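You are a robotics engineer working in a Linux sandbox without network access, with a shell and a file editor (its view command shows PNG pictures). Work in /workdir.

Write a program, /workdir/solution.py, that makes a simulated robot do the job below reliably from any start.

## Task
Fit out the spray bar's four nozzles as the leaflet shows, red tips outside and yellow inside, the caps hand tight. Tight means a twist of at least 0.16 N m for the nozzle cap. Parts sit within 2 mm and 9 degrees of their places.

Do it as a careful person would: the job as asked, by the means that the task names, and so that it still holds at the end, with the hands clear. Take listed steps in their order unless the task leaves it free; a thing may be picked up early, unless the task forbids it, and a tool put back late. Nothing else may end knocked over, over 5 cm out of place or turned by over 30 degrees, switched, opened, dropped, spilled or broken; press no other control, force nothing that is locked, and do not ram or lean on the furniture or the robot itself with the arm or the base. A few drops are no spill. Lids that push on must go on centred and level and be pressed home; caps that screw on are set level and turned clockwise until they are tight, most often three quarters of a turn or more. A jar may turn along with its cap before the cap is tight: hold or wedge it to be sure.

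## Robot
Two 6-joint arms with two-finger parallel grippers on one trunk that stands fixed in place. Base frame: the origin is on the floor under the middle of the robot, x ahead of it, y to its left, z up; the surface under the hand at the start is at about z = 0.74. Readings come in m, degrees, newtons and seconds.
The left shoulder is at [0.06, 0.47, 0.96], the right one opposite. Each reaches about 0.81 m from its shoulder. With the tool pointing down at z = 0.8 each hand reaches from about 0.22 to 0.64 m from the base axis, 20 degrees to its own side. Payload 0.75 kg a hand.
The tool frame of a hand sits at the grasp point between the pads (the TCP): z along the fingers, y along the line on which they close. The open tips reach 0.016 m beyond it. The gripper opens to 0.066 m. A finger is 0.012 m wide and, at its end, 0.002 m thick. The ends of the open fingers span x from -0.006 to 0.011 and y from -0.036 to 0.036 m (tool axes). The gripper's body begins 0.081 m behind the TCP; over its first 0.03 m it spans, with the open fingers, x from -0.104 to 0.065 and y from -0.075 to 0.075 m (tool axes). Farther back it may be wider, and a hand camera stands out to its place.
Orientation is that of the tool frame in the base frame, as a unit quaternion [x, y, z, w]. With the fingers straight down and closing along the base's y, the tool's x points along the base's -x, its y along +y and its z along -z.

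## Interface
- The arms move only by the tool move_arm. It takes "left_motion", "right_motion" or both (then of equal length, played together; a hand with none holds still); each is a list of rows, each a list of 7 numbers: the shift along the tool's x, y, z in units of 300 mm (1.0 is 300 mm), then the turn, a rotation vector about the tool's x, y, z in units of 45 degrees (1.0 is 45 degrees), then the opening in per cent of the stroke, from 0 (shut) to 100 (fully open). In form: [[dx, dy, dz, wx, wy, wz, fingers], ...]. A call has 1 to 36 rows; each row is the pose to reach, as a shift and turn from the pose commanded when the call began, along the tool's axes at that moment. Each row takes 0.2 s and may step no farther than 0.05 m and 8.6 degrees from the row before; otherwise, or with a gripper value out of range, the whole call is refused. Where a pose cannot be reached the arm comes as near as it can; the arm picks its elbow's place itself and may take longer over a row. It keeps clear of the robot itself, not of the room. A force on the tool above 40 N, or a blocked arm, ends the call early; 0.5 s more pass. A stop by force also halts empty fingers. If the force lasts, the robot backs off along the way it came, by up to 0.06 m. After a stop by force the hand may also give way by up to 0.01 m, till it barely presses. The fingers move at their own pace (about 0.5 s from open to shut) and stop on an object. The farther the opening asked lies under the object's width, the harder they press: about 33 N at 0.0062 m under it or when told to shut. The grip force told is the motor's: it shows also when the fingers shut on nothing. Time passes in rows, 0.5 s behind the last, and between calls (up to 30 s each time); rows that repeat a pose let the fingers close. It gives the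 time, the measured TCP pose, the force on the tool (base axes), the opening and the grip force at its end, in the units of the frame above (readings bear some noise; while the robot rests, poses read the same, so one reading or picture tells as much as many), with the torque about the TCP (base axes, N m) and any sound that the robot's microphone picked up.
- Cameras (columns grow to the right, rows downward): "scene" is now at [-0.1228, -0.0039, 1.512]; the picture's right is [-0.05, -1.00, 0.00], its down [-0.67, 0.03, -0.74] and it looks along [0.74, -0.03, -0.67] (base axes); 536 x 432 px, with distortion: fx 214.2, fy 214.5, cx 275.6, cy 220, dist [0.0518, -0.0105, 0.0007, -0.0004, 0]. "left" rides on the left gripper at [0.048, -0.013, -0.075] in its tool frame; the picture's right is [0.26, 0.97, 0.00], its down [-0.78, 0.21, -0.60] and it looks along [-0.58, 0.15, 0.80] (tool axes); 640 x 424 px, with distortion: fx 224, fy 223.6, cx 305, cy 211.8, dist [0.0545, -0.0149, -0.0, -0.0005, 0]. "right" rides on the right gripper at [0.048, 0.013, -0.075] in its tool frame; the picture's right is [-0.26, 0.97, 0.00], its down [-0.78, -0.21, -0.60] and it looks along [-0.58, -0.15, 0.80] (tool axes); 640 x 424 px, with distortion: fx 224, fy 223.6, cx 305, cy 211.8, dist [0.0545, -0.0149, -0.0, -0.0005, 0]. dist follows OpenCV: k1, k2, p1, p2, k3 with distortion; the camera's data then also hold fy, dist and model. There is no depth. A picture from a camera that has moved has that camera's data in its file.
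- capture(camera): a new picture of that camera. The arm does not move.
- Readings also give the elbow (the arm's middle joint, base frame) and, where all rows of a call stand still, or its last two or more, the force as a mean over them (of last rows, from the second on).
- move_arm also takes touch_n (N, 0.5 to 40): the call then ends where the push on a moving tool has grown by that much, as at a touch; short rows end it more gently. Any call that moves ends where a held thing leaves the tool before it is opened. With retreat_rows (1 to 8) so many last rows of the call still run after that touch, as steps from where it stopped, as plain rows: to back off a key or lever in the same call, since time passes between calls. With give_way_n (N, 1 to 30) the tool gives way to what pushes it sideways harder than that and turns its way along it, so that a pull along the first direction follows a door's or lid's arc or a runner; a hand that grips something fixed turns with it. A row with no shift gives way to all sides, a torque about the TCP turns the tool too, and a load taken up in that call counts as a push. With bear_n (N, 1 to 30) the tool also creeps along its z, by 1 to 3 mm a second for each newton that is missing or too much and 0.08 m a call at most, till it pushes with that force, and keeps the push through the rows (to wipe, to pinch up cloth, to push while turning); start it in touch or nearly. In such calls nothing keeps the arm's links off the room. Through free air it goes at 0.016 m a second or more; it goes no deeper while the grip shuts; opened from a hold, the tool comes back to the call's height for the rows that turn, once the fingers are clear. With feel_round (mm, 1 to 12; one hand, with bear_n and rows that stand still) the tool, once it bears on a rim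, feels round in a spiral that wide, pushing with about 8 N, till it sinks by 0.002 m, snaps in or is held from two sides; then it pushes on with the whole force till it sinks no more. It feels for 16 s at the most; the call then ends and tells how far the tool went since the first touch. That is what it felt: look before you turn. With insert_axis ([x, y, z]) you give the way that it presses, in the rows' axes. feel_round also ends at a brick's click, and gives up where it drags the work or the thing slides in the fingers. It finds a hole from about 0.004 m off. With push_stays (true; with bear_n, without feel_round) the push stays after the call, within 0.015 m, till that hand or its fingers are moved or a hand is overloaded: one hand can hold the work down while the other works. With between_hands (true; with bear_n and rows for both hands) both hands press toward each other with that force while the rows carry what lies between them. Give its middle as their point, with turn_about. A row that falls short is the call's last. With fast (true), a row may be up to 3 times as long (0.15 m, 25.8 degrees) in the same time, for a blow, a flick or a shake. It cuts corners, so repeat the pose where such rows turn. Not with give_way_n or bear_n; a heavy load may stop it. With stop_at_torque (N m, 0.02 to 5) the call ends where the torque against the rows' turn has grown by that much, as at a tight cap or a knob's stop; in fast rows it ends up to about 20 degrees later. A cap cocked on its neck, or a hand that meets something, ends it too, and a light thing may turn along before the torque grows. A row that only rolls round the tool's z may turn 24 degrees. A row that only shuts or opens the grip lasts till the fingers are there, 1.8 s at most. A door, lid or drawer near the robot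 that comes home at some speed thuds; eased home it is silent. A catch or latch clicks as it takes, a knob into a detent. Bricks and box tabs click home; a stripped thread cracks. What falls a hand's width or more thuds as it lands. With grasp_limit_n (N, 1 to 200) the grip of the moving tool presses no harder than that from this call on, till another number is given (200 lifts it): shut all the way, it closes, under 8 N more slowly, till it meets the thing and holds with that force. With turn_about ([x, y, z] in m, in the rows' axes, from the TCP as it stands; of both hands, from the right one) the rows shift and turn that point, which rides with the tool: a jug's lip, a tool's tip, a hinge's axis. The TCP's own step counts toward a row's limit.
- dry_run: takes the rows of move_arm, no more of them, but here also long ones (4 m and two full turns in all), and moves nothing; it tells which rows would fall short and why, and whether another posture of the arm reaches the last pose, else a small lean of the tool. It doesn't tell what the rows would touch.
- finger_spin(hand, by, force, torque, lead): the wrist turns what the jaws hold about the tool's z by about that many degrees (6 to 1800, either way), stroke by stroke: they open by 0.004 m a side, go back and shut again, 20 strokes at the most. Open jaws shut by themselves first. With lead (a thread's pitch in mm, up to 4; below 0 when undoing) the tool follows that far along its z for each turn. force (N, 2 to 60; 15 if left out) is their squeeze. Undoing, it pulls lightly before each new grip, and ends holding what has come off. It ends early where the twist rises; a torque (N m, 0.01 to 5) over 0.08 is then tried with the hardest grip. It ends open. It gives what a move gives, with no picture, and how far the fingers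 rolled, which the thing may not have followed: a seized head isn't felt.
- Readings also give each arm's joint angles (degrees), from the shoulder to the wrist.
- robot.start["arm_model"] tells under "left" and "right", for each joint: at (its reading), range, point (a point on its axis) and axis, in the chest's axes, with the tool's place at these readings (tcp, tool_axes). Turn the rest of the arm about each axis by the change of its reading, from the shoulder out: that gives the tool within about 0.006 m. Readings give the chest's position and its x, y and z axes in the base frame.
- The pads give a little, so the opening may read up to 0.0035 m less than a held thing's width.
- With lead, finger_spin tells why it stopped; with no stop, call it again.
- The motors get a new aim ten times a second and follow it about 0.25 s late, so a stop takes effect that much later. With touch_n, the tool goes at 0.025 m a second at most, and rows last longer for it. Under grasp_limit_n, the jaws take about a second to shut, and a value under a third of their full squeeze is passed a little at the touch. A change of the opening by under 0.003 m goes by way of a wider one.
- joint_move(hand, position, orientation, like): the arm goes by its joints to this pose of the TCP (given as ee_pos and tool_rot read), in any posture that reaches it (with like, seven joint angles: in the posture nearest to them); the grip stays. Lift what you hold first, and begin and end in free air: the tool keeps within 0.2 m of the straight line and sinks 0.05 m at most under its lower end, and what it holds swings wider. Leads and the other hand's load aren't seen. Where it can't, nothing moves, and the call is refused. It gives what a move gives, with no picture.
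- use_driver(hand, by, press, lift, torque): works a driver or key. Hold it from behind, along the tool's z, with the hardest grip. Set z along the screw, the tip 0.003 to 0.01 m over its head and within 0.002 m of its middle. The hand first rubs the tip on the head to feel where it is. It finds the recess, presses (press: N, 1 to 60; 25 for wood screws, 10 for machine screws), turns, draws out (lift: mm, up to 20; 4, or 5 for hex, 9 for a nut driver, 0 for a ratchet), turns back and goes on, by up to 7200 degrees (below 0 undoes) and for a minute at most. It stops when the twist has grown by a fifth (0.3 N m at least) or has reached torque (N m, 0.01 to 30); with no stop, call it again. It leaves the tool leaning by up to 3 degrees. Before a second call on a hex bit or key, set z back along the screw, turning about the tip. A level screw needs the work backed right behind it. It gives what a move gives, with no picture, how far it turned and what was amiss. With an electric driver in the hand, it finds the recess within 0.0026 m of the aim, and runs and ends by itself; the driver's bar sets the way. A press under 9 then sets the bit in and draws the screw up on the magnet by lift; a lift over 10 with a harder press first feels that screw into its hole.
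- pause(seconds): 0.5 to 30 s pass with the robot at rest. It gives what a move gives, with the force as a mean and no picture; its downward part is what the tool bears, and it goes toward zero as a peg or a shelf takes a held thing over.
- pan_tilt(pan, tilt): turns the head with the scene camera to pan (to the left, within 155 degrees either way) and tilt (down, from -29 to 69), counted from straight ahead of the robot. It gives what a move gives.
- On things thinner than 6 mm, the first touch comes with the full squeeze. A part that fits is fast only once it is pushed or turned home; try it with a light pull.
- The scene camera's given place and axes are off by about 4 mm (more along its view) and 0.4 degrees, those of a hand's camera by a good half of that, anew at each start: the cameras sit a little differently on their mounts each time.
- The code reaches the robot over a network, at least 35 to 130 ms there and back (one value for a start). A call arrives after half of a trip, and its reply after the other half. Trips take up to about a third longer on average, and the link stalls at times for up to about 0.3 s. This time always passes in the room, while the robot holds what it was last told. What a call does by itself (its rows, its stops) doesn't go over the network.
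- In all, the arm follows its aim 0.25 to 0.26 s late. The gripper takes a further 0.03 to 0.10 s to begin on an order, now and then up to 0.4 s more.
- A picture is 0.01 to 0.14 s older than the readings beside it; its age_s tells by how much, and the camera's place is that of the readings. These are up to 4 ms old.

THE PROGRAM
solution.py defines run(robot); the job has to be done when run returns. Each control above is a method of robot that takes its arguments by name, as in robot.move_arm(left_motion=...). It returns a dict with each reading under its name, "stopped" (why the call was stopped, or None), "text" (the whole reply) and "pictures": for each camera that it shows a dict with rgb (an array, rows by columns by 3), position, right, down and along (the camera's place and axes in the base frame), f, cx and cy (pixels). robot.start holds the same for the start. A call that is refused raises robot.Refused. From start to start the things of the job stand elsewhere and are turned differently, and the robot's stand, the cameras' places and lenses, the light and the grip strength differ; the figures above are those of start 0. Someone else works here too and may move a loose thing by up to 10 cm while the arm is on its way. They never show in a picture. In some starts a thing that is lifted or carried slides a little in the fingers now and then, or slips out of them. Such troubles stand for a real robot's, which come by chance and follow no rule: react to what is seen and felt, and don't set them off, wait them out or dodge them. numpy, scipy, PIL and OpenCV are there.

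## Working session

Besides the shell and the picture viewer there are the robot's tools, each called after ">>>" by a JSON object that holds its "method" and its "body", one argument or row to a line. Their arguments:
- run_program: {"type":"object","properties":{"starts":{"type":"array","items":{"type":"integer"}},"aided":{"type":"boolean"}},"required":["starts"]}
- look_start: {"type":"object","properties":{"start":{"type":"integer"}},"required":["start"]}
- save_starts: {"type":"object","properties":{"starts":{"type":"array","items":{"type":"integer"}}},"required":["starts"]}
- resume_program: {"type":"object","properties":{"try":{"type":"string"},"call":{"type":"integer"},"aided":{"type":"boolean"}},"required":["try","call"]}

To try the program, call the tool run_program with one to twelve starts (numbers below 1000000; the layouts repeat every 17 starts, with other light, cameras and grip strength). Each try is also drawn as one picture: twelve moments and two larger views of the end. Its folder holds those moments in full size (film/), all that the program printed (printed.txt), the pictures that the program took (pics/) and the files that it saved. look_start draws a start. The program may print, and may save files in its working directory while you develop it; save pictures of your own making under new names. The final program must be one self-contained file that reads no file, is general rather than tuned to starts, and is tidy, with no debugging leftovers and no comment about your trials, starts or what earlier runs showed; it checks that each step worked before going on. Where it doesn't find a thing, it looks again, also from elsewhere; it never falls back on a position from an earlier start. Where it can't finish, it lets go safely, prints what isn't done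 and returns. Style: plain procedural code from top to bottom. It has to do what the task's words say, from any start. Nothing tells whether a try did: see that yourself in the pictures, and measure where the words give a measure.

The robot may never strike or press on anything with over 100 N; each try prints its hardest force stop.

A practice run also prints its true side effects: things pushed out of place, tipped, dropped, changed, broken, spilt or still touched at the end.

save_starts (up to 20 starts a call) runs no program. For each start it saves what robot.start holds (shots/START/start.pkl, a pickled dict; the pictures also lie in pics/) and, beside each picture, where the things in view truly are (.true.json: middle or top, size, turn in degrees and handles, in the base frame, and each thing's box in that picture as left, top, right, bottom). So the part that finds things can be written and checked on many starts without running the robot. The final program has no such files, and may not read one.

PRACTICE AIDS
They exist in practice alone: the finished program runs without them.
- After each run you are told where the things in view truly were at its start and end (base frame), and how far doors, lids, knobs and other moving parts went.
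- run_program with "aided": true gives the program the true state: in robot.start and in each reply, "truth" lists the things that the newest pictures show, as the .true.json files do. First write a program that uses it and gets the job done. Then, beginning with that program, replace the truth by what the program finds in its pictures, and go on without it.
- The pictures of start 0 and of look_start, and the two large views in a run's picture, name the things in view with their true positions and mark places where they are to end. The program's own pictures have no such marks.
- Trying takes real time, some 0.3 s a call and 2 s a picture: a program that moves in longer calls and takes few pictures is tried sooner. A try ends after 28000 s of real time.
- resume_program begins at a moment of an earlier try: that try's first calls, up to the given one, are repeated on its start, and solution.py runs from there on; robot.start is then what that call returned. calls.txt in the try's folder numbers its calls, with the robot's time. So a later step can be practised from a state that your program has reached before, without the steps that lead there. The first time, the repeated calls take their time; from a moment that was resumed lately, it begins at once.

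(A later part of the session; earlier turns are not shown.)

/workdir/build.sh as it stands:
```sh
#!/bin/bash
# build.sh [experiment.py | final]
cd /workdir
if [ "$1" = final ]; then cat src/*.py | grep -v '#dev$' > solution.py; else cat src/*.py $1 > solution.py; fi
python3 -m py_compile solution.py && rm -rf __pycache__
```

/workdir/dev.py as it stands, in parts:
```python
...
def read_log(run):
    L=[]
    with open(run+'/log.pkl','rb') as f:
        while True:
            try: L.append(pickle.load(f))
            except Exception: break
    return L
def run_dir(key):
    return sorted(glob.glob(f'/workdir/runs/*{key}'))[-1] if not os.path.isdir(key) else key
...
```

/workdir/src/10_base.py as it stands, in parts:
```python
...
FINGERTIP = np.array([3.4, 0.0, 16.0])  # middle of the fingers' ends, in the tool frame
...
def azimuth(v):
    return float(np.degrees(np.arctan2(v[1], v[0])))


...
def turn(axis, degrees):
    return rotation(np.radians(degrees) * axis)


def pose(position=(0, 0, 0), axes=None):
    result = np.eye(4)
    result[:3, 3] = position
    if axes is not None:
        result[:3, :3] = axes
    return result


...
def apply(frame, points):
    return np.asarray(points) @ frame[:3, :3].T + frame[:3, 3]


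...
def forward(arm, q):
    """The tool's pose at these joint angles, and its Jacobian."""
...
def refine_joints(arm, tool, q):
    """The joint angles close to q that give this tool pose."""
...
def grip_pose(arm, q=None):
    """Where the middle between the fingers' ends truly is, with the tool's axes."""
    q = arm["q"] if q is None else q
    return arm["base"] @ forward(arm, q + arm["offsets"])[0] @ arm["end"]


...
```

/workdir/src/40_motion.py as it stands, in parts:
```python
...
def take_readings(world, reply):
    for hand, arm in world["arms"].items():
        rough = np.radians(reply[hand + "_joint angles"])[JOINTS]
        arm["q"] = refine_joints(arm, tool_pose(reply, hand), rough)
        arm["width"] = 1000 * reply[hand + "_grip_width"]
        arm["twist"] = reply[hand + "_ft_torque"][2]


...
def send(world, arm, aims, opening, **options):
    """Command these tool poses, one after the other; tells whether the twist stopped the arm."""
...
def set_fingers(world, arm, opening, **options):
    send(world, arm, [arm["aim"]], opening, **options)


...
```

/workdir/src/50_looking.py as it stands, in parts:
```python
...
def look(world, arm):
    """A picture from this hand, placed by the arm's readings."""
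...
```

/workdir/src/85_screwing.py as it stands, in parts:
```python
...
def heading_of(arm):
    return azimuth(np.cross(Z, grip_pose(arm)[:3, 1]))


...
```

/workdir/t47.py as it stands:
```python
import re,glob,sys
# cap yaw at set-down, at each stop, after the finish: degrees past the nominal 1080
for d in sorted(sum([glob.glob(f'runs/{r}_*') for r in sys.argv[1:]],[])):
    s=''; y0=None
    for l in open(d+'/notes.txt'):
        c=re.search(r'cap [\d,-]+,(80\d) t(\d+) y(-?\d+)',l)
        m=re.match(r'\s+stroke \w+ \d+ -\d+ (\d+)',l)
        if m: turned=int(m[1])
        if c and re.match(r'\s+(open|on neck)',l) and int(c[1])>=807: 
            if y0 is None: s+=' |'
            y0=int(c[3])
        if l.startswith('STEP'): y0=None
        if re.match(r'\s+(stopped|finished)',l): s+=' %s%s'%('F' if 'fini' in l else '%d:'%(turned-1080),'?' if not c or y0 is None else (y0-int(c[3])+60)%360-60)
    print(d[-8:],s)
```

```bash
cd /workdir; ./build.sh final; python3 lint.py; for d in runs/047_*; do echo $d; grep -h "tighten\|HINDRANCE.*reach\|TROUBLE" $d/notes.txt | cut -c1-170; done
```

```text
unused ['run']
keys once ['down', 'along', 'position', '_ee_pos', '_tool_rot', 'arm_model', 'tcp', 'tool_axes', 'range', 'point', 'axis', '_ft_torque', '_motion', 'f', 'fy', 'cx', 'cy', 'dist']
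long [] blank3 False
runs/047_start1010
TROUBLE a strainer is not where it was
   tighten left 60 -25 33.0 4/1 39/1 57/1
   tighten left 45 -38 32.8 31/1 56/1
   tighten right 35 -38 33.0 47/1 41/1
   tighten right 60 -32 33.0 11/1 10/1 10/1 11/1 7/1 8/1 7/1 4/1 6/1 4/1 -2/1 5/1 2/1 2/1 3/1 3/1 6/1 10/1 38/1 22/1 35/2 54/2
runs/047_start1015
   tighten left 60 -25 32.8 32/0 43/0
   tighten left 60 -25 32.9 25/2 40/3 53/3
   tighten right 60 -25 33.1 36/2 56/2
HINDRANCE right hand out of reach, approached as far as the arm can row 1 (row 1: the arm can't take that pose from this posture; short by 0.0 m and 3.0 degrees)
   tighten right 60 -25 32.4 34/2 43/2
runs/047_start2011
   tighten left 60 -25 32.7 54/1 56/1
   tighten left 40 -38 33.2 32/2 16/2 37/2 55/2
   tighten right 35 -38 32.9 49/2 40/0
   tighten right 60 -38 33.6 37/1 27/1 35/1 36/1
runs/047_start2016
   tighten left 60 -25 32.6 28/2 35/2 28/2
   tighten left 60 -25 32.8 56/1 68/0
HINDRANCE left hand out of reach, approached as far as the arm can row 1 (row 1: the arm can't take that pose from this posture; short by 0.0 m and 3.0 degrees)
   tighten left 45 -38 33.3 66/2 56/2
   tighten right 60 -25 33.4 11/1 10/1 5/1 7/1 4/2 4/2 13/1 7/1 4/1 6/1 1/1 4/2 5/2 4/2 7/2 8/2 62/1 53/0
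runs/047_start308
TROUBLE a strainer is not where it was
TROUBLE a strainer is not where it was
   tighten left 60 -25 23.4 18/2 25/3 42/3 43/4
   tighten left 40 -38 23.4 27/2 36/1 48/2
   tighten right 30 -38 24.3 23/1 25/2 9/1 3/1 39/1 38/0
   tighten right 60 -38 24.1 11/1 12/1 57/1 48/0
runs/047_start309
TROUBLE a strainer is not where it was
   tighten left 60 -25 22.0 24/0 16/0 28/1 45/0 35/1
   tighten left 45 -38 21.8 38/2 48/1
   tighten right 35 -38 21.9 34/2 44/1
   tighten right 60 -32 21.0 28/1 18/2 7/3 31/2 49/2
runs/047_start322
TROUBLE a core is not where it was
   tighten left 50 -38 21.5 22/2 41/2 50/2
TROUBLE a cap is out of reach
   tighten left 20 -38 22.2 26/1 20/1 16/1 14/1 30/2 28/2 37/1
   tighten right 50 -38 22.7 16/1 32/2 49/3
   tighten right 60 -25 22.2 30/0 19/1 16/1 18/2 37/2 36/1
runs/047_start400
TROUBLE the robot reports: stopped in row 10 (left hand): the held thing left the tool; the commanded pose is now the measured one
TROUBLE the robot reports: stopped in row 20 (right hand): the held thing left the tool; the commanded pose is now the measured one
   tighten left 60 -25 29.1 25/2 40/2 59/3
   tighten left 40 -38 29.4 37/1 37/1 27/1 33/2
   tighten right 35 -38 29.1 34/1 71/2
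   tighten right 60 -32 28.9 41/2 34/0
runs/047_start401
   tighten left 60 -25 32.7 49/1 38/0
   tighten left 60 -25 32.5 24/0 50/0 62/1
HINDRANCE left hand out of reach, approached as far as the arm can row 1 (row 1: the arm can't take that pose from this posture; short by 0.0 m and 4.0 degrees)
   tighten left 45 -38 30.9 36/2 35/1 22/1 40/2
   tighten right 60 -25 31.9 34/0 54/1
runs/047_start402
TROUBLE the fingers missed a strainer
   tighten left 60 -25 32.8 32/2 38/1 39/1
   tighten left 60 -38 33.3 32/1 48/0
   tighten left 30 -38 31.7 34/2 26/1 15/1 37/1 62/1
   tighten right 50 -38 32.7 31/1 22/1 35/2 55/2
```

```bash
cd /workdir
tail -22 runs/047_start2011/notes.txt | cut -c1-230; echo; tail -14 runs/047_start400/notes.txt | cut -c1-230; for s in 309 402; do echo; grep "tilt [0-9]* \[\|on neck" runs/047_start$s/notes.txt | tail -2 | cut -c1-230; done; cat t55.py; python3 t47.py 047
```

```text
   stroke right 60 -38 960 [] [ 0.46 -1.21 -4.72] 29.2 0.1 [-4.6, -6.3, 1.4] 23.4
HINDRANCE stopped in row 22 (right hand): the torque grew by the amount asked; the commanded pose is now the measured one None
   stroke right 60 -38 1066 [] [ 2.01 -1.12 -5.41] 29.2 -0.3 [3.7, 4.1, 2.6] 22.6
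   stopped 207 T:red 581,-125,811 t0 y12;cap 580,-125,803 t0 y-56
reset right [0.09 0.13 0.49]
  on neck 208 cap 0.6 [ 0.18 -0.5  -3.46] other 0.61 [ 0.43 -0.88 -3.3 ] 2.01 T:red 581,-125,811 t0 y12;cap 580,-125,803 t0 y-56
  tilt 208 [295.26  28.67  17.45] [(0, 0.781), (0, 0.781)]
  neck 210 [-0.18 -0.23 -0.15  0.06 -0.05  0.01] bar [75.14  1.18] 205 0.26
   tighten right 60 -38 33.6 37/1 27/1 35/1 36/1
   finished 211 T:red 579,-125,811 t0 y11;cap 580,-125,803 t0 y-63
  on neck 212 cap 0.63 [-0.4  -0.49 -4.11] other 0.64 [-1.07 -1.13 -3.24] 0.33 T:red 579,-125,811 t0 y11;cap 580,-125,803 t0 y-63
  tilt 212 [297.05  19.09  15.05] [(0, 0.781), (0, 0.781)]
reset left [0.2 0.  0. ]
  neck 214 [-0.15 -0.28  0.03 -0.01 -0.11 -0.11] bar [74.51  0.99] 59 0.19
reset left [-0.1 -0.2  0.4]
  neck 217 [ 0.3   0.66 -0.56  0.01 -0.03 -0.  ] bar [74.36  0.89] 187 0.44
reset left [ 0.19 -0.11  1.1 ]
  neck 220 [-0.03 -0.99 -0.18 -0.06 -0.09  0.03] bar [74.14  0.9 ] 196 0.29
reset right [ 0.   -0.01  0.5 ]
  neck 223 [-0.   -0.78 -0.29  0.11 -0.05 -0.01] bar [74.32  0.98] 204 0.23
FURTHER ['-1.0 deg at 0.34 Nm', '0.0 deg at 0.19 Nm', '0.0 deg at 0.18 Nm', '44.0 deg at 0.05 Nm']
reset right [0.22 0.42 1.02]

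  on neck 273 cap 0.73 [-0.18  0.02 -3.8 ] other 0.75 [-0.28  0.25 -3.7 ] 1.77 T:red 579,-125,811 t0 y88;cap 580,-126,803 t0 y-119
  tilt 273 [235.28  19.61  16.71] [(0, 0.781), (0, 0.781)]
reset left [-0.1 -0.   0. ]
  neck 275 [-0.12  0.14 -0.07  0.01 -0.1  -0.01] bar [74.33 -0.69] 59 0.29
reset left [ 0.02 -0.12  1.98]
  neck 278 [ 0.09  0.04 -0.14  0.02 -0.02  0.09] bar [74.28 -0.71] 177 0.27
HINDRANCE stopped in row 9 (left hand): the force on the tool passed its limit at 40 N (the readings are from after the stop); the commanded pose is now the measured one None
reset left [ 0.54 -0.24  1.35]
reset right [-0.24 -0.12  0.11]
  neck 280 [-1.41  0.13 -0.39  0.06  0.21  0.1 ] bar [74.28 -0.8 ] 199 0.19
reset right [0.17 0.55 1.05]
  neck 283 [-1.62  0.56  0.01  0.04  0.08  0.13] bar [74.28 -0.69] 236 0.3
FURTHER ['0.0 deg at 0.29 Nm', 'the robot reports: stopped in row 9 (left hand): the force on the tool passed its limit at 40 N (the readings are from after the stop); the commanded pose is now the measured one', '0.0 deg at 0.43 
reset right [0.12 0.08 0.69]

  on neck 262 cap 0.7 [ 0.21  0.29 -3.65] other 0.71 [ 0.28  0.58 -3.13] 1.38 T:red 581,-124,811 t0 y-31;cap 580,-124,803 t0 y149
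  tilt 262 [171.1   11.23   6.96] [(0, 0.781), (0, 0.781)]

  on neck 243 cap 0.71 [ 0.14  0.33 -3.97] other 0.73 [ 0.2   0.71 -3.61] 1.17 T:red 579,-75,811 t0 y2;cap 580,-74,803 t0 y-95
  tilt 243 [192.57  14.49  10.35] [(0, 0.781), (0, 0.781)]
from dev import *
run=run_dir(sys.argv[1]); a,b=map(int,sys.argv[2:4]); L=read_log(run); w=pickle.load(open(run+'/'+sys.argv[4]+'.pkl','rb'))
i=[k for k,e in enumerate(L) if e.get('n')==a][0]; j=[k for k,e in enumerate(L) if e.get('n')==b][0]
for e in L[i:j+1]:
    h=e['hand']; A=w['arms'][h]; g=grip_pose(A,e['q']); ga=grip_pose(A,refine_joints(A,e['aim'],e['q']))
    print(e['kind'],e.get('n',''),h,g[:3,3],(ga-g)[:3,3],round(float(e['width']),1),e['reply'].get(h+'_wrist_force'),[ (t['tilt'],t['centre']) for t in e['reply'].get('truth',[]) if 'bar pipe' in t['name']], [l for l in e['reply'].get('text','').split('\n') if 'sound' in l])
tart1010  | 125:117 F121 | -2:-7 F0 | 24:0 F0 | -14:-5 F85
tart1015  | -4:-9 F0 | 6:0 F1 | -2:-7 F0 | -5:-6 F-1
tart2011  | 29:18 F18 | 52:37 F37 | 30:27 F27 | -14:-10 F-3
tart2016  | -6:-10 F-2 | 27:15 F15 | -4:8 F8 | -7:-6 F74
start308  | 41:18 F18 | -2:0 F-1 | -3:-7 F4 | -4:-7 F6
start309  | 13:0 F0 | 63:68 F68 | 38:35 F35 | 12:-2 F4
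start322  | 18:0 F1 | -24:-9 F0 | 56:32 F32 | 22:16 F16
start400  | 4:0 F0 | 10:10 F15 | -5:-6 F0 | 14:-1 F0
start401  | 83:76 F76 | 66:61 F61 | -7:-4 F0 | 67:63 F63
start402  | -12:-7 F1 | 15:9 F16 | -11:0 F0 | 42:42 F42
```

```bash
cd /workdir; cat > t61.py <<'E'
from dev import *
run=run_dir(sys.argv[1]); a,b=map(int,sys.argv[2:4]); L=read_log(run); w=pickle.load(open(run+'/s15.pkl','rb'))
i=[k for k,e in enumerate(L) if e.get('n')==a][0]; j=([k for k,e in enumerate(L) if e.get('n')==b]+[len(L)])[0]
for e in L[i:j+1]:
    h=e['hand']; A=w['arms'][h]; g=grip_pose(A,e['q']); ga=grip_pose(A,refine_joints(A,e['aim'],e['q'])); hd=lambda g:azimuth(np.cross(Z,g[:3,1]))
    r=e['reply']
    print(e['kind'],e.get('n',''),h[0],g[:3,3].round(1),(ga-g)[:3,3].round(1),'hd %.1f aim %.1f'%(hd(g),hd(ga)),round(float(e['width']),1),r.get(h+'_wrist_force'),r.get(h+'_ft_torque'),[t['yaw'] for t in r.get('truth',[]) if 'cap' in t['name'] and abs(t['centre'][1]*1000-g[1,3])<30], [l for l in r.get('text','').split('\n') if 'sound' in l or 'heard' in l])
E
python3 t61.py 047_start2011 210 211;  python3 t61.py 047_start2011 224 225; echo; python3 t61.py 047_start400 279 280 | head -8
```

```text
look 210 r [ 580.  -120.1  828.7] [0.6 1.4 5.1] hd -80.0 aim -80.2 50.4 None None [-56.0] []
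move  r [ 579.8 -120.5  810.2] [1.3 2.8 4.6] hd -80.1 aim -80.1 46.4 [0.8, 0.2, 2.0] [-0.07, 0.07, 0.09] [-56.0] []
move  r [ 579.9 -120.8  803.2] [ 5.6  5.8 26. ] hd -86.1 aim -86.4 46.4 [6.7, 2.9, -2.4] [-0.07, -0.01, 0.08] [-56.0] []
move  r [ 579.9 -120.7  803.7] [ 5.7  5.6 25.5] hd -86.2 aim -86.4 29.9 [1.8, 0.8, -0.5] [-0.03, -0.02, -0.05] [-56.0] []
move  r [ 579.2 -120.3  803.4] [ 6.5  5.2 25.5] hd -89.7 aim -91.4 29.9 [10.0, 2.7, 0.4] [-0.12, 0.15, 0.37] [-59.0] []
move  r [ 579.5 -119.2  803.5] [ 6.4  4.  25. ] hd -95.3 aim -96.4 29.5 [9.4, 2.7, -1.1] [0.06, 0.11, 0.27] [-59.0] []
move  r [ 579.6 -118.7  803.6] [ 6.3  3.5 24.7] hd -100.4 aim -101.4 29.2 [8.8, 4.3, -0.1] [-0.07, 0.11, 0.35] [-59.0] []
move  r [ 579.5 -119.   803.4] [ 6.6  2.9 24. ] hd -104.9 aim -106.2 29.2 [8.1, 2.6, 1.1] [0.05, 0.19, 0.36] [-63.0] []
move  r [ 579.3 -119.4  801.9] [ 6.8  3.4 25.6] hd -105.9 aim -106.2 46.1 [7.7, 3.1, -3.1] [-0.07, 0.0, 0.03] [-63.0] []
look 211 r [ 579.3 -119.4  801.9] [ 6.8  3.4 25.6] hd -105.9 aim -106.2 46.1 None None [-63.0] []
look 224 r [ 578.6 -120.3  809.8] [0.9 3.5 5.1] hd -80.3 aim -80.1 46.1 None None [-63.0] []
move  r [ 579.7 -119.4  801.8] [ 4.7  4.6 27.4] hd -86.0 aim -86.4 46.1 [12.4, 3.8, -2.3] [-0.05, 0.04, 0.1] [-63.0] []
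move  r [ 579.2 -119.3  801.7] [ 5.3  4.5 27.5] hd -86.2 aim -86.4 29.9 [5.2, 2.2, -0.3] [0.0, -0.11, -0.08] [-63.0] []
move  r [ 580.6 -120.3  801.4] [ 4.7  4.6 25.4] hd -130.5 aim -131.2 29.9 [8.3, 3.8, -0.7] [-0.14, 0.11, 0.05] [-107.0] []
move  r [ 580.4 -120.3  801.5] [ 4.8  4.6 25.3] hd -130.7 aim -131.2 45.7 [1.4, 0.2, 0.4] [0.03, 0.08, 0.0] [-107.0] []
move  r [ 580.2 -120.5  822.4] [ 8.   4.7 30.3] hd -130.8 aim -130.7 45.7 [-0.3, 0.3, -3.6] [0.09, -0.11, -0.09] [-107.0] []
look 225 r [ 580.2 -120.5  822.4] [ 8.   4.7 30.3] hd -130.8 aim -130.7 45.7 None None [-107.0] []

look 279 l [579.8  52.3 809.1] [ 3.6 -0.9  6.1] hd -172.7 aim -172.8 46.1 None None [175.0] []
move  l [579.9  50.8 803. ] [ 6.2 -3.9 27.7] hd -178.8 aim -179.0 46.1 [6.4, -7.5, -3.1] [0.12, 0.03, 0.06] [175.0] []
move  l [579.8  51.8 802.5] [ 6.3 -4.8 28.3] hd -178.7 aim -179.0 29.0 [5.0, -6.8, 0.5] [0.07, 0.12, 0.07] [175.0] []
move  l [577.6  61.  801.4] [  7.7 -13.5  11.3] hd 137.4 aim 136.2 19.7 [-10.8, 7.8, 8.7] [-0.07, 0.01, 0.02] [175.0] []
move  l [577.8  63.5 859.6] [ 5.7 -6.2 34.7] hd 137.3 aim 137.5 0.0 [0.9, -0.9, -3.9] [-0.12, -0.1, 0.0] [175.0] []
joint  l [578.4  63.3 860.9] [ 5.5 -3.4 30.8] hd 137.2 aim 137.4 0.0 [3.7, -2.9, -2.8] [0.07, -0.02, -0.01] [175.0] []
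move  l [331.5 480.3 961.3] [-1.1  0.6  5. ] hd 180.0 aim -179.8 0.0 [4.3, 0.2, -0.4] [-0.02, -0.11, -0.03] [] []
joint  r [ 328.8 -481.   960.2] [2.7 0.1 6. ] hd -179.8 aim -179.8 49.7 [1.0, -0.1, -0.7] [0.02, -0.13, 0.01] [] []
```

```bash
cd /workdir; cat x/e21.py; for s in 1010 2016; do grep "stopped [0-9]\|finished" runs/047_start$s/notes.txt | tail -2; done; grep -h TW runs/039_*/notes.txt | head -30 | cut -c1-200; grep -h TW runs/039_*/notes.txt | wc -l
```

```text
EXTRA={"until":12,"patience":6}
_work=work
def work(world):
    _work(world)
    if world['done']<12: return
    rng=np.random.default_rng(int(world['board'][1,3]*1000)%100000)
    for index in range(4):
      try:
        note('STEP',12+index,'call',world['calls']); keep(world,'s%d'%(12+index))
        world.update(neck_visited=False, turned=0.0, stops=0, doubts=0)
        for _ in range(6):
            if not world['neck_visited']: bring_part(world,'cap',index,4-index)
            if world['neck_visited']: check_neck(world,'cap',index)
            if world['stops'] and world['turned']>1000: break
        else: continue
        probe_cap(world,index,rng)
      except RuntimeError as e:
        note('TROUBLE',e); clear_hands(world); take_stock(world)
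def probe_cap(world,index,rng):
    top=neck_top(world,index); S={}
    def approach():
        S['arm'],(c,S['middle'],S['swing'],S['lean'])=reach_for_cap(world,index); S['centre']=c-5*Z
    approach(); arm=S['arm']
    def yaw():
        for k in range(1):
            look(world,arm); T=[t for t in LOG[-1]['reply']['truth'] if 'cap' in t['name'] and t['centre'][2]>.79 and abs(t['centre'][1]*1000-top[1])<20]
        S['tilt']=T[0]['tilt'] if T else -1
        return T[0]['yaw'] if T else np.nan
    def at(s,dz=0): return solve_joints(arm,screw_pose(S['centre']+dz*Z,S['middle']+s,S['lean']))
    def path(a,b,dz=0): return [at(s,dz) for s in np.linspace(a,b,int(abs(a-b)/4.5)+2)[1:]]
    def act(F,deg,dz=0,**opt):
        if not arm['aim_known']: approach()
        a=min(20,S['swing'])
        drive(world,arm,path(wrapped(heading_of(arm)-S['middle']),a+6,3)+[at(a+s,s/2) for s in (4,2,0)]); set_fingers(world,arm,0,grasp_limit_n=F)
        h=heading_of(arm); stopped=False
        if deg: stopped=drive(world,arm,path(a,a-deg),**opt)
        if dz: drive(world,arm,[at(a,z*dz) for z in (.3,.6,1,1,1)])
        r=LOG[-1]['reply']; hd=arm['hand']; err=(grip_pose(arm)-screw_pose(S['centre'],heading_of(arm),S['lean']))[:3,3]
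        info='%s%d tq%.2f w%.1f e%.1f,%.1f,%.1f f%.0f'%('STOP' if stopped else '',wrapped(h-heading_of(arm)),r[hd+'_ft_torque'][2],arm['width'],*err,length(r[hd+'_wrist_force']))
        set_fingers(world,arm,46)
        return info
    A={'S33':lambda:act(200,40,stop_at_torque=.25),'S25':lambda:act(25,40,stop_at_torque=.25),'S16':lambda:act(16,40,stop_at_torque=.12),
       'F24':lambda:act(24,40),'F18':lambda:act(18,40),'UP':lambda:act(25,0,4),'DOWN':lambda:act(25,0,-5),'REV':lambda:act(25,-7),'FIRST':lambda:''}
    y=yaw()
    for name in ['FIRST']+list(rng.permutation(['S33']*3+['S25']*2+['S16']*2+['F24']*2+['F18']*2+['UP','DOWN','REV'])):
        info=A[name](); y1=yaw(); t=S['tilt']
        p=act(5,25); y2=yaw(); more=[]
        last=y2
        if wrapped(y1-y2)>6 or name=='REV':
            for _ in range(5):
                i=act(22,40); n=yaw(); more.append('%.0f(%s)'%(wrapped(last-n),i.split()[1])); d=wrapped(last-n); last=n
                if d<3: break
        note('TW',index,name,info,'tilt',t,'| d',wrapped(y-y1),'probe',wrapped(y1-y2),p.split()[1],'more',*more,'| y',last)
        y=last
    glide(world,arm,shifted(grip_pose(arm),22*Z),pace=5)
   stopped 223 T:red 580,-124,811 t0 y-61;str 580,-124,784 t0 y36;cap 580,-124,803 t0 y122
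   finished 227 T:red 579,-124,811 t0 y-61;str 579,-124,784 t0 y35;cap 580,-124,803 t0 y32
   stopped 224 T:str 531,-74,784 t0 y-117;red 530,-74,811 t0 y121;cap 530,-74,803 t0 y58
   finished 228 T:str 530,-74,784 t0 y-117;red 530,-74,811 t0 y124;cap 530,-74,803 t0 y-22
TW 0 FIRST  tilt 0 | d 0.0 probe 0.0 tq0.10 more | y 158.0
TW 0 F24 38 tq0.30 w29.9 e1.2,1.0,-0.2 f8 tilt 0 | d 0.0 probe 0.0 tq0.09 more | y 158.0
TW 0 S33 STOP2 tq-0.04 w29.9 e0.1,0.4,0.9 f6 tilt 0 | d -3.0 probe 14.0 tq0.05 more 0(tq0.41) | y 147.0
TW 0 S16 STOP1 tq-0.07 w29.8 e-2.5,0.6,-1.8 f4 tilt 0 | d 0.0 probe 0.0 tq0.04 more | y 147.0
TW 0 F18 38 tq0.26 w29.8 e0.5,3.9,-1.4 f12 tilt 0 | d 0.0 probe 0.0 tq0.04 more | y 147.0
TW 0 S25 STOP2 tq-0.31 w29.6 e-2.2,0.5,1.2 f7 tilt 0 | d 0.0 probe 0.0 tq0.05 more | y 147.0
TW 0 DOWN 0 tq0.11 w29.4 e-0.1,-0.0,-0.2 f11 tilt 0 | d 0.0 probe 0.0 tq0.03 more | y 147.0
TW 0 F24 37 tq0.43 w29.8 e0.9,0.1,0.9 f6 tilt 0 | d 0.0 probe 0.0 tq0.05 more | y 147.0
TW 0 S16 STOP1 tq-0.05 w29.8 e-1.3,0.5,0.4 f4 tilt 0 | d 0.0 probe 0.0 tq0.02 more | y 147.0
TW 0 S25 STOP1 tq-0.21 w29.5 e-2.1,0.7,1.1 f8 tilt 0 | d 0.0 probe 0.0 tq0.05 more | y 147.0
TW 0 UP 0 tq0.02 w29.4 e-0.7,0.3,2.2 f4 tilt 0 | d 0.0 probe 0.0 tq0.03 more | y 147.0
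TW 0 REV -5 tq-0.32 w29.4 e-1.5,-0.2,0.0 f9 tilt 0 | d -5.0 probe 0.0 tq0.01 more 0(tq0.27) | y 152.0
TW 0 S33 STOP2 tq-0.16 w29.8 e-0.8,0.1,-0.3 f3 tilt 0 | d 0.0 probe 0.0 tq0.06 more | y 152.0
TW 0 F18 39 tq0.16 w30.2 e0.7,1.2,-0.7 f6 tilt 0 | d 0.0 probe 0.0 tq0.07 more | y 152.0
TW 0 S33 STOP3 tq-0.20 w29.8 e0.0,-0.1,1.0 f6 tilt 0 | d 0.0 probe 0.0 tq0.05 more | y 152.0
TW 1 FIRST  tilt 0 | d 0.0 probe 0.0 tq0.08 more | y 168.0
TW 1 S16 STOP3 tq-0.22 w29.5 e-2.3,2.4,-2.5 f5 tilt 0 | d 0.0 probe 0.0 tq0.07 more | y 168.0
TW 1 S25 STOP1 tq-0.10 w29.3 e-3.2,1.9,-1.1 f3 tilt 0 | d -2.0 probe 0.0 tq0.04 more | y 170.0
TW 1 F18 39 tq0.29 w30.1 e0.3,1.4,-1.0 f6 tilt 0 | d 0.0 probe 0.0 tq0.04 more | y 170.0
TW 1 S33 38 tq0.49 w29.8 e0.3,0.7,-1.6 f4 tilt 0 | d 0.0 probe 0.0 tq-0.01 more | y 170.0
TW 1 S33 STOP1 tq-0.20 w29.6 e-1.6,0.8,-0.9 f4 tilt 0 | d -1.0 probe 0.0 tq0.03 more | y 171.0
TW 1 DOWN 0 tq-0.03 w29.3 e0.8,-0.5,-0.9 f5 tilt 0 | d 0.0 probe 1.0 tq0.01 more | y 170.0
TW 1 F24 38 tq0.51 w29.8 e1.2,0.1,-1.2 f4 tilt 0 | d 0.0 probe 0.0 tq-0.02 more | y 170.0
TW 1 S16 STOP1 tq-0.13 w29.5 e-3.1,1.8,-2.1 f5 tilt 0 | d -1.0 probe 1.0 tq0.01 more | y 170.0
TW 1 F18 39 tq0.32 w30.1 e0.6,0.8,-1.5 f7 tilt 0 | d 0.0 probe 0.0 tq0.01 more | y 170.0
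TW 1 REV -6 tq-0.38 w29.4 e-1.3,0.5,-0.6 f10 tilt 0 | d -6.0 probe 0.0 tq0.03 more 1(tq0.31) | y 175.0
TW 1 F24 38 tq0.41 w30.0 e1.2,-0.9,-1.9 f4 tilt 0 | d 0.0 probe 0.0 tq0.07 more | y 175.0
TW 1 S25 STOP2 tq-0.23 w29.8 e-2.6,1.4,-0.8 f5 tilt 0 | d -1.0 probe 0.0 tq0.05 more | y 176.0
TW 1 UP 0 tq0.28 w29.6 e-1.1,0.6,-0.9 f15 tilt 0 | d 0.0 probe 0.0 tq0.02 more | y 176.0
TW 1 S33 STOP2 tq-0.15 w29.8 e-1.8,1.1,-1.6 f4 tilt 0 | d 0.0 probe 1.0 tq-0.01 more | y 175.0
480
```

```bash
cd /workdir; python3 - <<'E'
from dev import *
L=read_log('runs/047_start2011')
i=[k for k,e in enumerate(L) if e.get('n')==224][0]
for e in L[i:i+4]: print(e['kind'],e['call'],e['reply'].get('time'))
pickle.dump(L[i+1],open('x/m26.pkl','wb'))
i=[k for k,e in enumerate(L) if e.get('n')==210][0]
for e in L[i:i+10]: print(e['kind'],e['call'],e['reply'].get('time'))
E
tail -12 runs/047_start2011/calls.txt
cat > x/e26.py <<'E'
def run(robot):
    world=pickle.load(open('/workdir/runs/047_start2011/s15.pkl','rb')); world['robot']=robot
    e=pickle.load(open('/workdir/x/m26.pkl','rb')); arm=world['arms']['right']
    take_readings(world,robot.start); arm['aim']=e['aim']; arm['way']=e['way']
    c=apply(grip_pose(arm),-3.5*Z); c=c+(forward(arm,arm['q'])[0]@pose(FINGERTIP)-grip_pose(arm))[:3,3]
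    def show(name):
        look(world,arm); print(name,'%.1f'%heading_of(arm),arm['twist'],arm['width'],[t['yaw'] for t in LOG[-1]['reply']['truth'] if 'cap' in t['name'] and abs(t['centre'][1]+.125)<.02])
    show('start'); set_fingers(world,arm,0,grasp_limit_n=5); show('shut 5')
    for k in range(4):
        send(world,arm,[pose(c,turn(Z,-5))@pose(-c)@arm['aim']],None); show('turn')
    set_fingers(world,arm,0,grasp_limit_n=25); show('shut 25')
    for k in range(5):
        send(world,arm,[pose(c,turn(Z,-5))@pose(-c)@arm['aim']],None); show('turn')
E
./build.sh x/e26.py
```

```text
look 948 None
move 949 2049.6
move 950 2051.1
move 951 2053.5
look 890 None
move 891 1957.2
move 892 1958.6
move 893 1960.1
move 894 1960.9
move 895 1961.8
move 896 1962.6
move 897 1963.4
move 898 1964.4
look 899 None
946 2046.4 s capture
947 2047.9 s move_arm
948 2048.0 s capture
949 2049.6 s move_arm
950 2051.1 s move_arm
951 2053.5 s move_arm
952 2054.9 s move_arm
953 2056.6 s move_arm
954 2056.7 s capture
955 2057.9 s move_arm
956 2058.7 s joint_move
957 2063.2 s move_arm
```

>>> {"method": "resume_program", "body": {
  "try": "047_start2011",
  "call": 949,
  "aided": true
}}

```text
start 2011: the program ran to its end; ended at 2063 s after 23 calls; force stops 0; side effects: bar cap2 is still touched; picture: runs/048_start2011/film.png
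truly, at the start (base frame, m): nozzle strainer middle [0.579, 0.273, 0.766], turned -114.0 degrees; swirl core middle [0.544, -0.199, 0.758], turned 69.0 degrees; red spray tip middle [0.464, 0.031, 0.761], turned -101.0 degrees; swirl core middle [0.478, -0.181, 0.758], turned 17.0 degrees; yellow spray tip middle [0.542, -0.302, 0.761], turned -5.0 degrees; nozzle strainer middle [0.521, 0.318, 0.766], turned -139.0 degrees; swirl core middle [0.371, 0.178, 0.758], turned -43.0 degrees; yellow spray tip middle [0.415, -0.308, 0.761], turned 70.0 degrees; nozzle strainer middle [0.335, 0.121, 0.752], turned -95.0 degrees; swirl core middle [0.347, 0.09, 0.747], turned 30.0 degrees; red spray tip middle [0.41, 0.02, 0.761], turned 7.0 degrees; nozzle cap middle [0.398, 0.082, 0.763], turned 120.0 degrees; nozzle cap middle [0.51, 0.179, 0.763], turned 157.0 degrees; nozzle cap middle [0.332, -0.253, 0.755], turned -83.0 degrees; nozzle cap middle [0.468, -0.344, 0.749], turned 36.0 degrees; blue spray tip middle [0.49, -0.05, 0.761], turned -90.0 degrees
truly, at the end (base frame, m): nozzle strainer middle [0.579, 0.055, 0.785], turned -148.0 degrees; red spray tip middle [0.577, 0.145, 0.812], turned -123.0 degrees; swirl core middle [0.577, -0.035, 0.8], turned 90.0 degrees; nozzle strainer middle [0.578, 0.145, 0.785], turned 119.0 degrees; swirl core middle [0.577, 0.145, 0.8], turned 60.0 degrees; nozzle strainer middle [0.579, -0.035, 0.785], turned -87.0 degrees; swirl core middle [0.577, 0.055, 0.8], turned 89.0 degrees; red spray tip middle [0.577, -0.124, 0.812], turned 13.0 degrees; nozzle cap middle [0.577, 0.055, 0.804], turned 30.0 degrees; nozzle cap middle [0.578, 0.145, 0.804], turned 132.0 degrees; nozzle cap middle [0.577, -0.125, 0.804], turned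 -66.0 degrees; nozzle cap middle [0.577, -0.035, 0.804], turned 5.0 degrees; blue spray tip middle [0.49, -0.05, 0.761], turned -90.0 degrees; spray bar pipe middle [0.594, 0.01, 0.783], turned -90.0 degrees; blue spray tip middle [0.49, -0.234, 0.761], turned -90.0 degrees; spray bar board middle [0.505, 0.01, 0.752], turned -90.0 degrees
truly, parts that move: service kit box left front ear turns from 90 (shut) to 0 (open) degrees: -0 at the start, -0 to -0 on the way, -0 at the end
start -86.0 0.11 46.1 [-63.0]
shut 5 -86.2 -0.07 30.200000000000003 [-63.0]
turn -90.7 0.19 30.599999999999998 [-63.0]
turn -95.6 0.19 30.599999999999998 [-63.0]
turn -100.4 0.12 30.200000000000003 [-63.0]
turn -105.8 0.09 29.9 [-63.0]
shut 25 -106.2 -0.15 29.2 [-63.0]
turn -109.2 0.4 29.2 [-66.0]
turn -113.7 0.5 29.5 [-66.0]
turn -118.7 0.4 29.9 [-66.0]
turn -123.8 0.3 29.9 [-66.0]
turn -129.5 0.23 29.9 [-66.0]
```

```bash
cd /workdir; ./build.sh final
```

```text
(no output)
```

```bash
cd /workdir; diff old/solution_043.py solution.py; cp solution.py old/solution_049.py
```

```text
560c560,562
<             raise RuntimeError(f"the robot reports: {hindrance}")
---
>             fingers_only = not np.array(rows)[:, :6].any()
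>             if reply["stopped"] or not fingers_only:
>                 raise RuntimeError(f"the robot reports: {hindrance}")
```

>>> {"method": "run_program", "body": {
  "starts": [3009,3010,3011,3012,3013,3014,3015,3016,3017,3018,3019,3020],
  "aided": false
}}

```text
start 3009: the program ran to its end; ended at 1840 s after 806 calls; force stops 0; side effects: none; picture: runs/049_start3009/film.png
truly, at the start (base frame, m): nozzle strainer middle [0.416, 0.444, 0.752], turned -17.0 degrees; swirl core middle [0.458, 0.193, 0.758], turned 150.0 degrees; red spray tip middle [0.397, -0.113, 0.761], turned -97.0 degrees; nozzle strainer middle [0.42, 0.11, 0.766], turned 75.0 degrees; swirl core middle [0.49, 0.435, 0.747], turned -2.0 degrees; yellow spray tip middle [0.297, -0.193, 0.748], turned 110.0 degrees; nozzle strainer middle [0.329, 0.267, 0.766], turned -161.0 degrees; swirl core middle [0.494, 0.381, 0.758], turned 179.0 degrees; yellow spray tip middle [0.325, -0.128, 0.761], turned -101.0 degrees; nozzle strainer middle [0.285, 0.319, 0.752], turned 78.0 degrees; swirl core middle [0.288, 0.234, 0.744], turned 106.0 degrees; red spray tip middle [0.49, 0.13, 0.761], turned 161.0 degrees; nozzle cap middle [0.494, -0.171, 0.763], turned 151.0 degrees; nozzle cap middle [0.374, 0.235, 0.763], turned 128.0 degrees; nozzle cap middle [0.494, -0.106, 0.763], turned 25.0 degrees; nozzle cap middle [0.356, -0.239, 0.749], turned 157.0 degrees
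truly, at the end (base frame, m): red spray tip middle [0.53, -0.024, 0.811], turned -179.0 degrees; yellow spray tip middle [0.531, 0.066, 0.811], turned -120.0 degrees; yellow spray tip middle [0.53, 0.156, 0.811], turned -119.0 degrees; red spray tip middle [0.531, 0.246, 0.811], turned 90.0 degrees; nozzle cap middle [0.531, 0.066, 0.803], turned 84.0 degrees; nozzle cap middle [0.53, 0.246, 0.803], turned -8.0 degrees; nozzle cap middle [0.53, 0.156, 0.803], turned -11.0 degrees; nozzle cap middle [0.531, -0.024, 0.803], turned 66.0 degrees; service kit box left front ear middle [0.376, -0.48, 0.741], turned to -0.0 degrees (shut 90.0, open 0.0); service kit box wall top middle [0.351, -0.6, 0.741], turned to -0.0 degrees (shut 90.0, open 0.0); service kit box inner wall middle [0.325, -0.6, 0.741], turned to -0.0 degrees (shut 90.0, open 0.0); service kit box front wall middle [0.378, -0.6, 0.741], turned to -0.0 degrees (shut 90.0, open 0.0); service kit box left side middle [0.463, -0.48, 0.741], turned to 0.0 degrees (shut 90.0, open 0.0); spark plug packet middle [0.43, -0.375, 0.75], turned -6.0 degrees; service kit box middle [0.464, -0.6, 0.741], turned -90.0 degrees; service kit box left back ear middle [0.548, -0.48, 0.741], turned to 0.0 degrees (shut 90.0, open 0.0)
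truly, parts that move: service kit box left front ear turns from 90 (shut) to 0 (open) degrees: -0 at the start, -0 to -0 on the way, -0 at the end; service kit box inner wall turns from 90 (shut) to 0 (open) degrees: -0 at the start, -0 to -0 on the way, -0 at the end; service kit box wall top turns from 90 (shut) to 0 (open) degrees: -0 at the start, -0 to -0 on the way, -0 at the end; service kit box front wall turns from 90 (shut) to 0 (open) degrees: -0 at the start, -0 to -0 on the way, -0 at the end; service kit box left side turns from 90 (shut) to 0 (open) degrees: 0 at the start, 0 to 0 on the way, 0 at the end; service kit box left back ear turns from 90 (shut) to 0 (open) degrees: 0 at the start, 0 to 0 on the way, 0 at the end
All four nozzles are fitted out, and their caps are tight.

start 3010: the program ran to its end; ended at 1688 s after 751 calls; force stops 0; side effects: none; picture: runs/049_start3010/film.png
truly, at the start (base frame, m): nozzle strainer middle [0.434, -0.001, 0.766], turned 14.0 degrees; swirl core middle [0.366, -0.222, 0.758], turned -47.0 degrees; red spray tip middle [0.34, -0.02, 0.761], turned -149.0 degrees; nozzle strainer middle [0.31, 0.162, 0.766], turned 49.0 degrees; swirl core middle [0.414, 0.238, 0.758], turned -151.0 degrees; yellow spray tip middle [0.324, -0.344, 0.761], turned -37.0 degrees; nozzle strainer middle [0.365, 0.049, 0.766], turned -90.0 degrees; swirl core middle [0.445, -0.152, 0.758], turned 135.0 degrees; yellow spray tip middle [0.483, 0.076, 0.761], turned 2.0 degrees; nozzle strainer middle [0.479, 0.015, 0.766], turned -99.0 degrees; swirl core middle [0.314, 0.021, 0.758], turned 7.0 degrees; red spray tip middle [0.398, -0.276, 0.761], turned -86.0 degrees; nozzle cap middle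 [0.386, -0.059, 0.763], turned 132.0 degrees; nozzle cap middle [0.377, -0.131, 0.763], turned 100.0 degrees; nozzle cap middle [0.507, -0.382, 0.749], turned 143.0 degrees; nozzle cap middle [0.294, -0.14, 0.757], turned 40.0 degrees
truly, at the end (base frame, m): yellow spray tip middle [0.53, 0.005, 0.811], turned -58.0 degrees; nozzle cap middle [0.53, 0.095, 0.803], turned 71.0 degrees; nozzle cap middle [0.53, 0.005, 0.803], turned 158.0 degrees; nozzle cap middle [0.53, -0.175, 0.803], turned 119.0 degrees; nozzle cap middle [0.53, -0.085, 0.803], turned -64.0 degrees; spark plug packet middle [0.43, -0.525, 0.75], turned -6.0 degrees; service kit box left front ear middle [0.376, -0.63, 0.741], turned to -0.0 degrees (shut 90.0, open 0.0); service kit box left side middle [0.463, -0.63, 0.741], turned to 0.0 degrees (shut 90.0, open 0.0); blue spray tip middle [0.44, -0.284, 0.761], turned -90.0 degrees; fuel filter packet middle [0.55, -0.525, 0.75], turned -85.0 degrees; service kit box left back ear middle [0.548, -0.63, 0.741], turned to 0.0 degrees (shut 90.0, open 0.0); service kit box wall top middle [0.351, -0.75, 0.741], turned to -0.0 degrees (shut 90.0, open 0.0); service kit box inner wall middle [0.325, -0.75, 0.741], turned to -0.0 degrees (shut 90.0, open 0.0); service kit box front wall middle [0.378, -0.75, 0.741], turned to -0.0 degrees (shut 90.0, open 0.0); service kit box middle [0.463, -0.75, 0.741], turned -90.0 degrees; service kit box left lid wing middle [0.631, -0.641, 0.741], turned to 0.0 degrees (shut 90.0, open 0.0)
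truly, parts that move: service kit box left front ear turns from 90 (shut) to 0 (open) degrees: -0 at the start, -0 to -0 on the way, -0 at the end; service kit box left side turns from 90 (shut) to 0 (open) degrees: 0 at the start, 0 to 0 on the way, 0 at the end; service kit box left back ear turns from 90 (shut) to 0 (open) degrees: 0 at the start, 0 to 0 on the way, 0 at the end; service kit box left lid wing turns from 90 (shut) to 0 (open) degrees: 0 at the start, 0 to 0 on the way, 0 at the end; service kit box front wall turns from 90 (shut) to 0 (open) degrees: -0 at the start, -0 to -0 on the way, -0 at the end; service kit box wall top turns from 90 (shut) to 0 (open) degrees: -0 at the start, -0 to -0 on the way, -0 at the end; service kit box inner wall turns from 90 (shut) to 0 (open) degrees: -0 at the start, -0 to -0 on the way, -0 at the end; service kit box back wall turns from 90 (shut) to 0 (open) degrees: -0 at the start, -0 to -0 on the way, -0 at the end
All four nozzles are fitted out, and their caps are tight.

start 3011: the program ran to its end; ended at 2217 s after 979 calls; force stops 0; side effects: none; picture: runs/049_start3011/film.png
truly, at the start (base frame, m): nozzle strainer middle [0.386, 0.069, 0.766], turned -115.0 degrees; swirl core middle [0.445, 0.143, 0.758], turned -147.0 degrees; red spray tip middle [0.485, 0.185, 0.761], turned -174.0 degrees; nozzle strainer middle [0.334, 0.21, 0.752], turned -7.0 degrees; swirl core middle [0.525, 0.249, 0.758], turned 103.0 degrees; yellow spray tip middle [0.485, -0.135, 0.761], turned 21.0 degrees; nozzle strainer middle [0.395, 0.338, 0.752], turned 166.0 degrees; swirl core middle [0.371, 0.176, 0.758], turned -99.0 degrees; yellow spray tip middle [0.395, 0.021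, 0.761], turned 105.0 degrees; nozzle strainer middle [0.472, 0.286, 0.766], turned 47.0 degrees; red spray tip middle [0.333, -0.308, 0.747], turned 45.0 degrees; nozzle cap middle [0.546, -0.333, 0.749], turned -96.0 degrees; nozzle cap middle [0.534, -0.108, 0.763], turned 104.0 degrees; nozzle cap middle [0.49, -0.358, 0.749], turned 54.0 degrees; nozzle cap middle [0.545, -0.244, 0.763], turned 168.0 degrees; blue spray tip middle [0.49, -0.05, 0.761], turned -90.0 degrees
truly, at the end (base frame, m): red spray tip middle [0.58, 0.145, 0.811], turned -93.0 degrees; yellow spray tip middle [0.58, 0.055, 0.811], turned 60.0 degrees; nozzle cap middle [0.58, -0.035, 0.803], turned -116.0 degrees; nozzle cap middle [0.58, 0.145, 0.803], turned -160.0 degrees; nozzle cap middle [0.58, -0.125, 0.803], turned 43.0 degrees; nozzle cap middle [0.58, 0.055, 0.803], turned 111.0 degrees; service kit box left front ear middle [0.426, -0.58, 0.741], turned to -0.0 degrees (shut 90.0, open 0.0); spark plug packet middle [0.48, -0.475, 0.75], turned -6.0 degrees; service kit box left side middle [0.514, -0.58, 0.741], turned to 0.0 degrees (shut 90.0, open 0.0); service kit box inner wall middle [0.375, -0.7, 0.741], turned to -0.0 degrees (shut 90.0, open 0.0); service kit box wall top middle [0.401, -0.7, 0.741], turned to -0.0 degrees (shut 90.0, open 0.0); service kit box front wall middle [0.428, -0.7, 0.741], turned to -0.0 degrees (shut 90.0, open 0.0); fuel filter packet middle [0.6, -0.475, 0.75], turned -85.0 degrees; service kit box middle [0.514, -0.7, 0.741], turned -90.0 degrees; service kit box left back ear middle [0.598, -0.58, 0.741], turned to 0.0 degrees (shut 90.0, open 0.0); service kit box back wall middle [0.599, -0.7, 0.741], turned to -0.0 degrees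 (shut 90.0, open 0.0)
truly, parts that move: service kit box left front ear turns from 90 (shut) to 0 (open) degrees: -0 at the start, -0 to -0 on the way, -0 at the end; service kit box left side turns from 90 (shut) to 0 (open) degrees: 0 at the start, 0 to 0 on the way, 0 at the end; service kit box inner wall turns from 90 (shut) to 0 (open) degrees: -0 at the start, -0 to -0 on the way, -0 at the end; service kit box wall top turns from 90 (shut) to 0 (open) degrees: -0 at the start, -0 to -0 on the way, -0 at the end; service kit box front wall turns from 90 (shut) to 0 (open) degrees: -0 at the start, -0 to -0 on the way, -0 at the end; service kit box left back ear turns from 90 (shut) to 0 (open) degrees: 0 at the start, 0 to 0 on the way, 0 at the end; service kit box back wall turns from 90 (shut) to 0 (open) degrees: -0 at the start, -0 to -0 on the way, -0 at the end; service kit box left lid wing turns from 90 (shut) to 0 (open) degrees: 0 at the start, 0 to 0 on the way, 0 at the end
Trouble at nozzle 3: a strainer is not where it was.
All four nozzles are fitted out, and their caps are tight.

start 3012: the program ran to its end; ended at 2240 s after 981 calls; force stops 0; side effects: none; picture: runs/049_start3012/film.png
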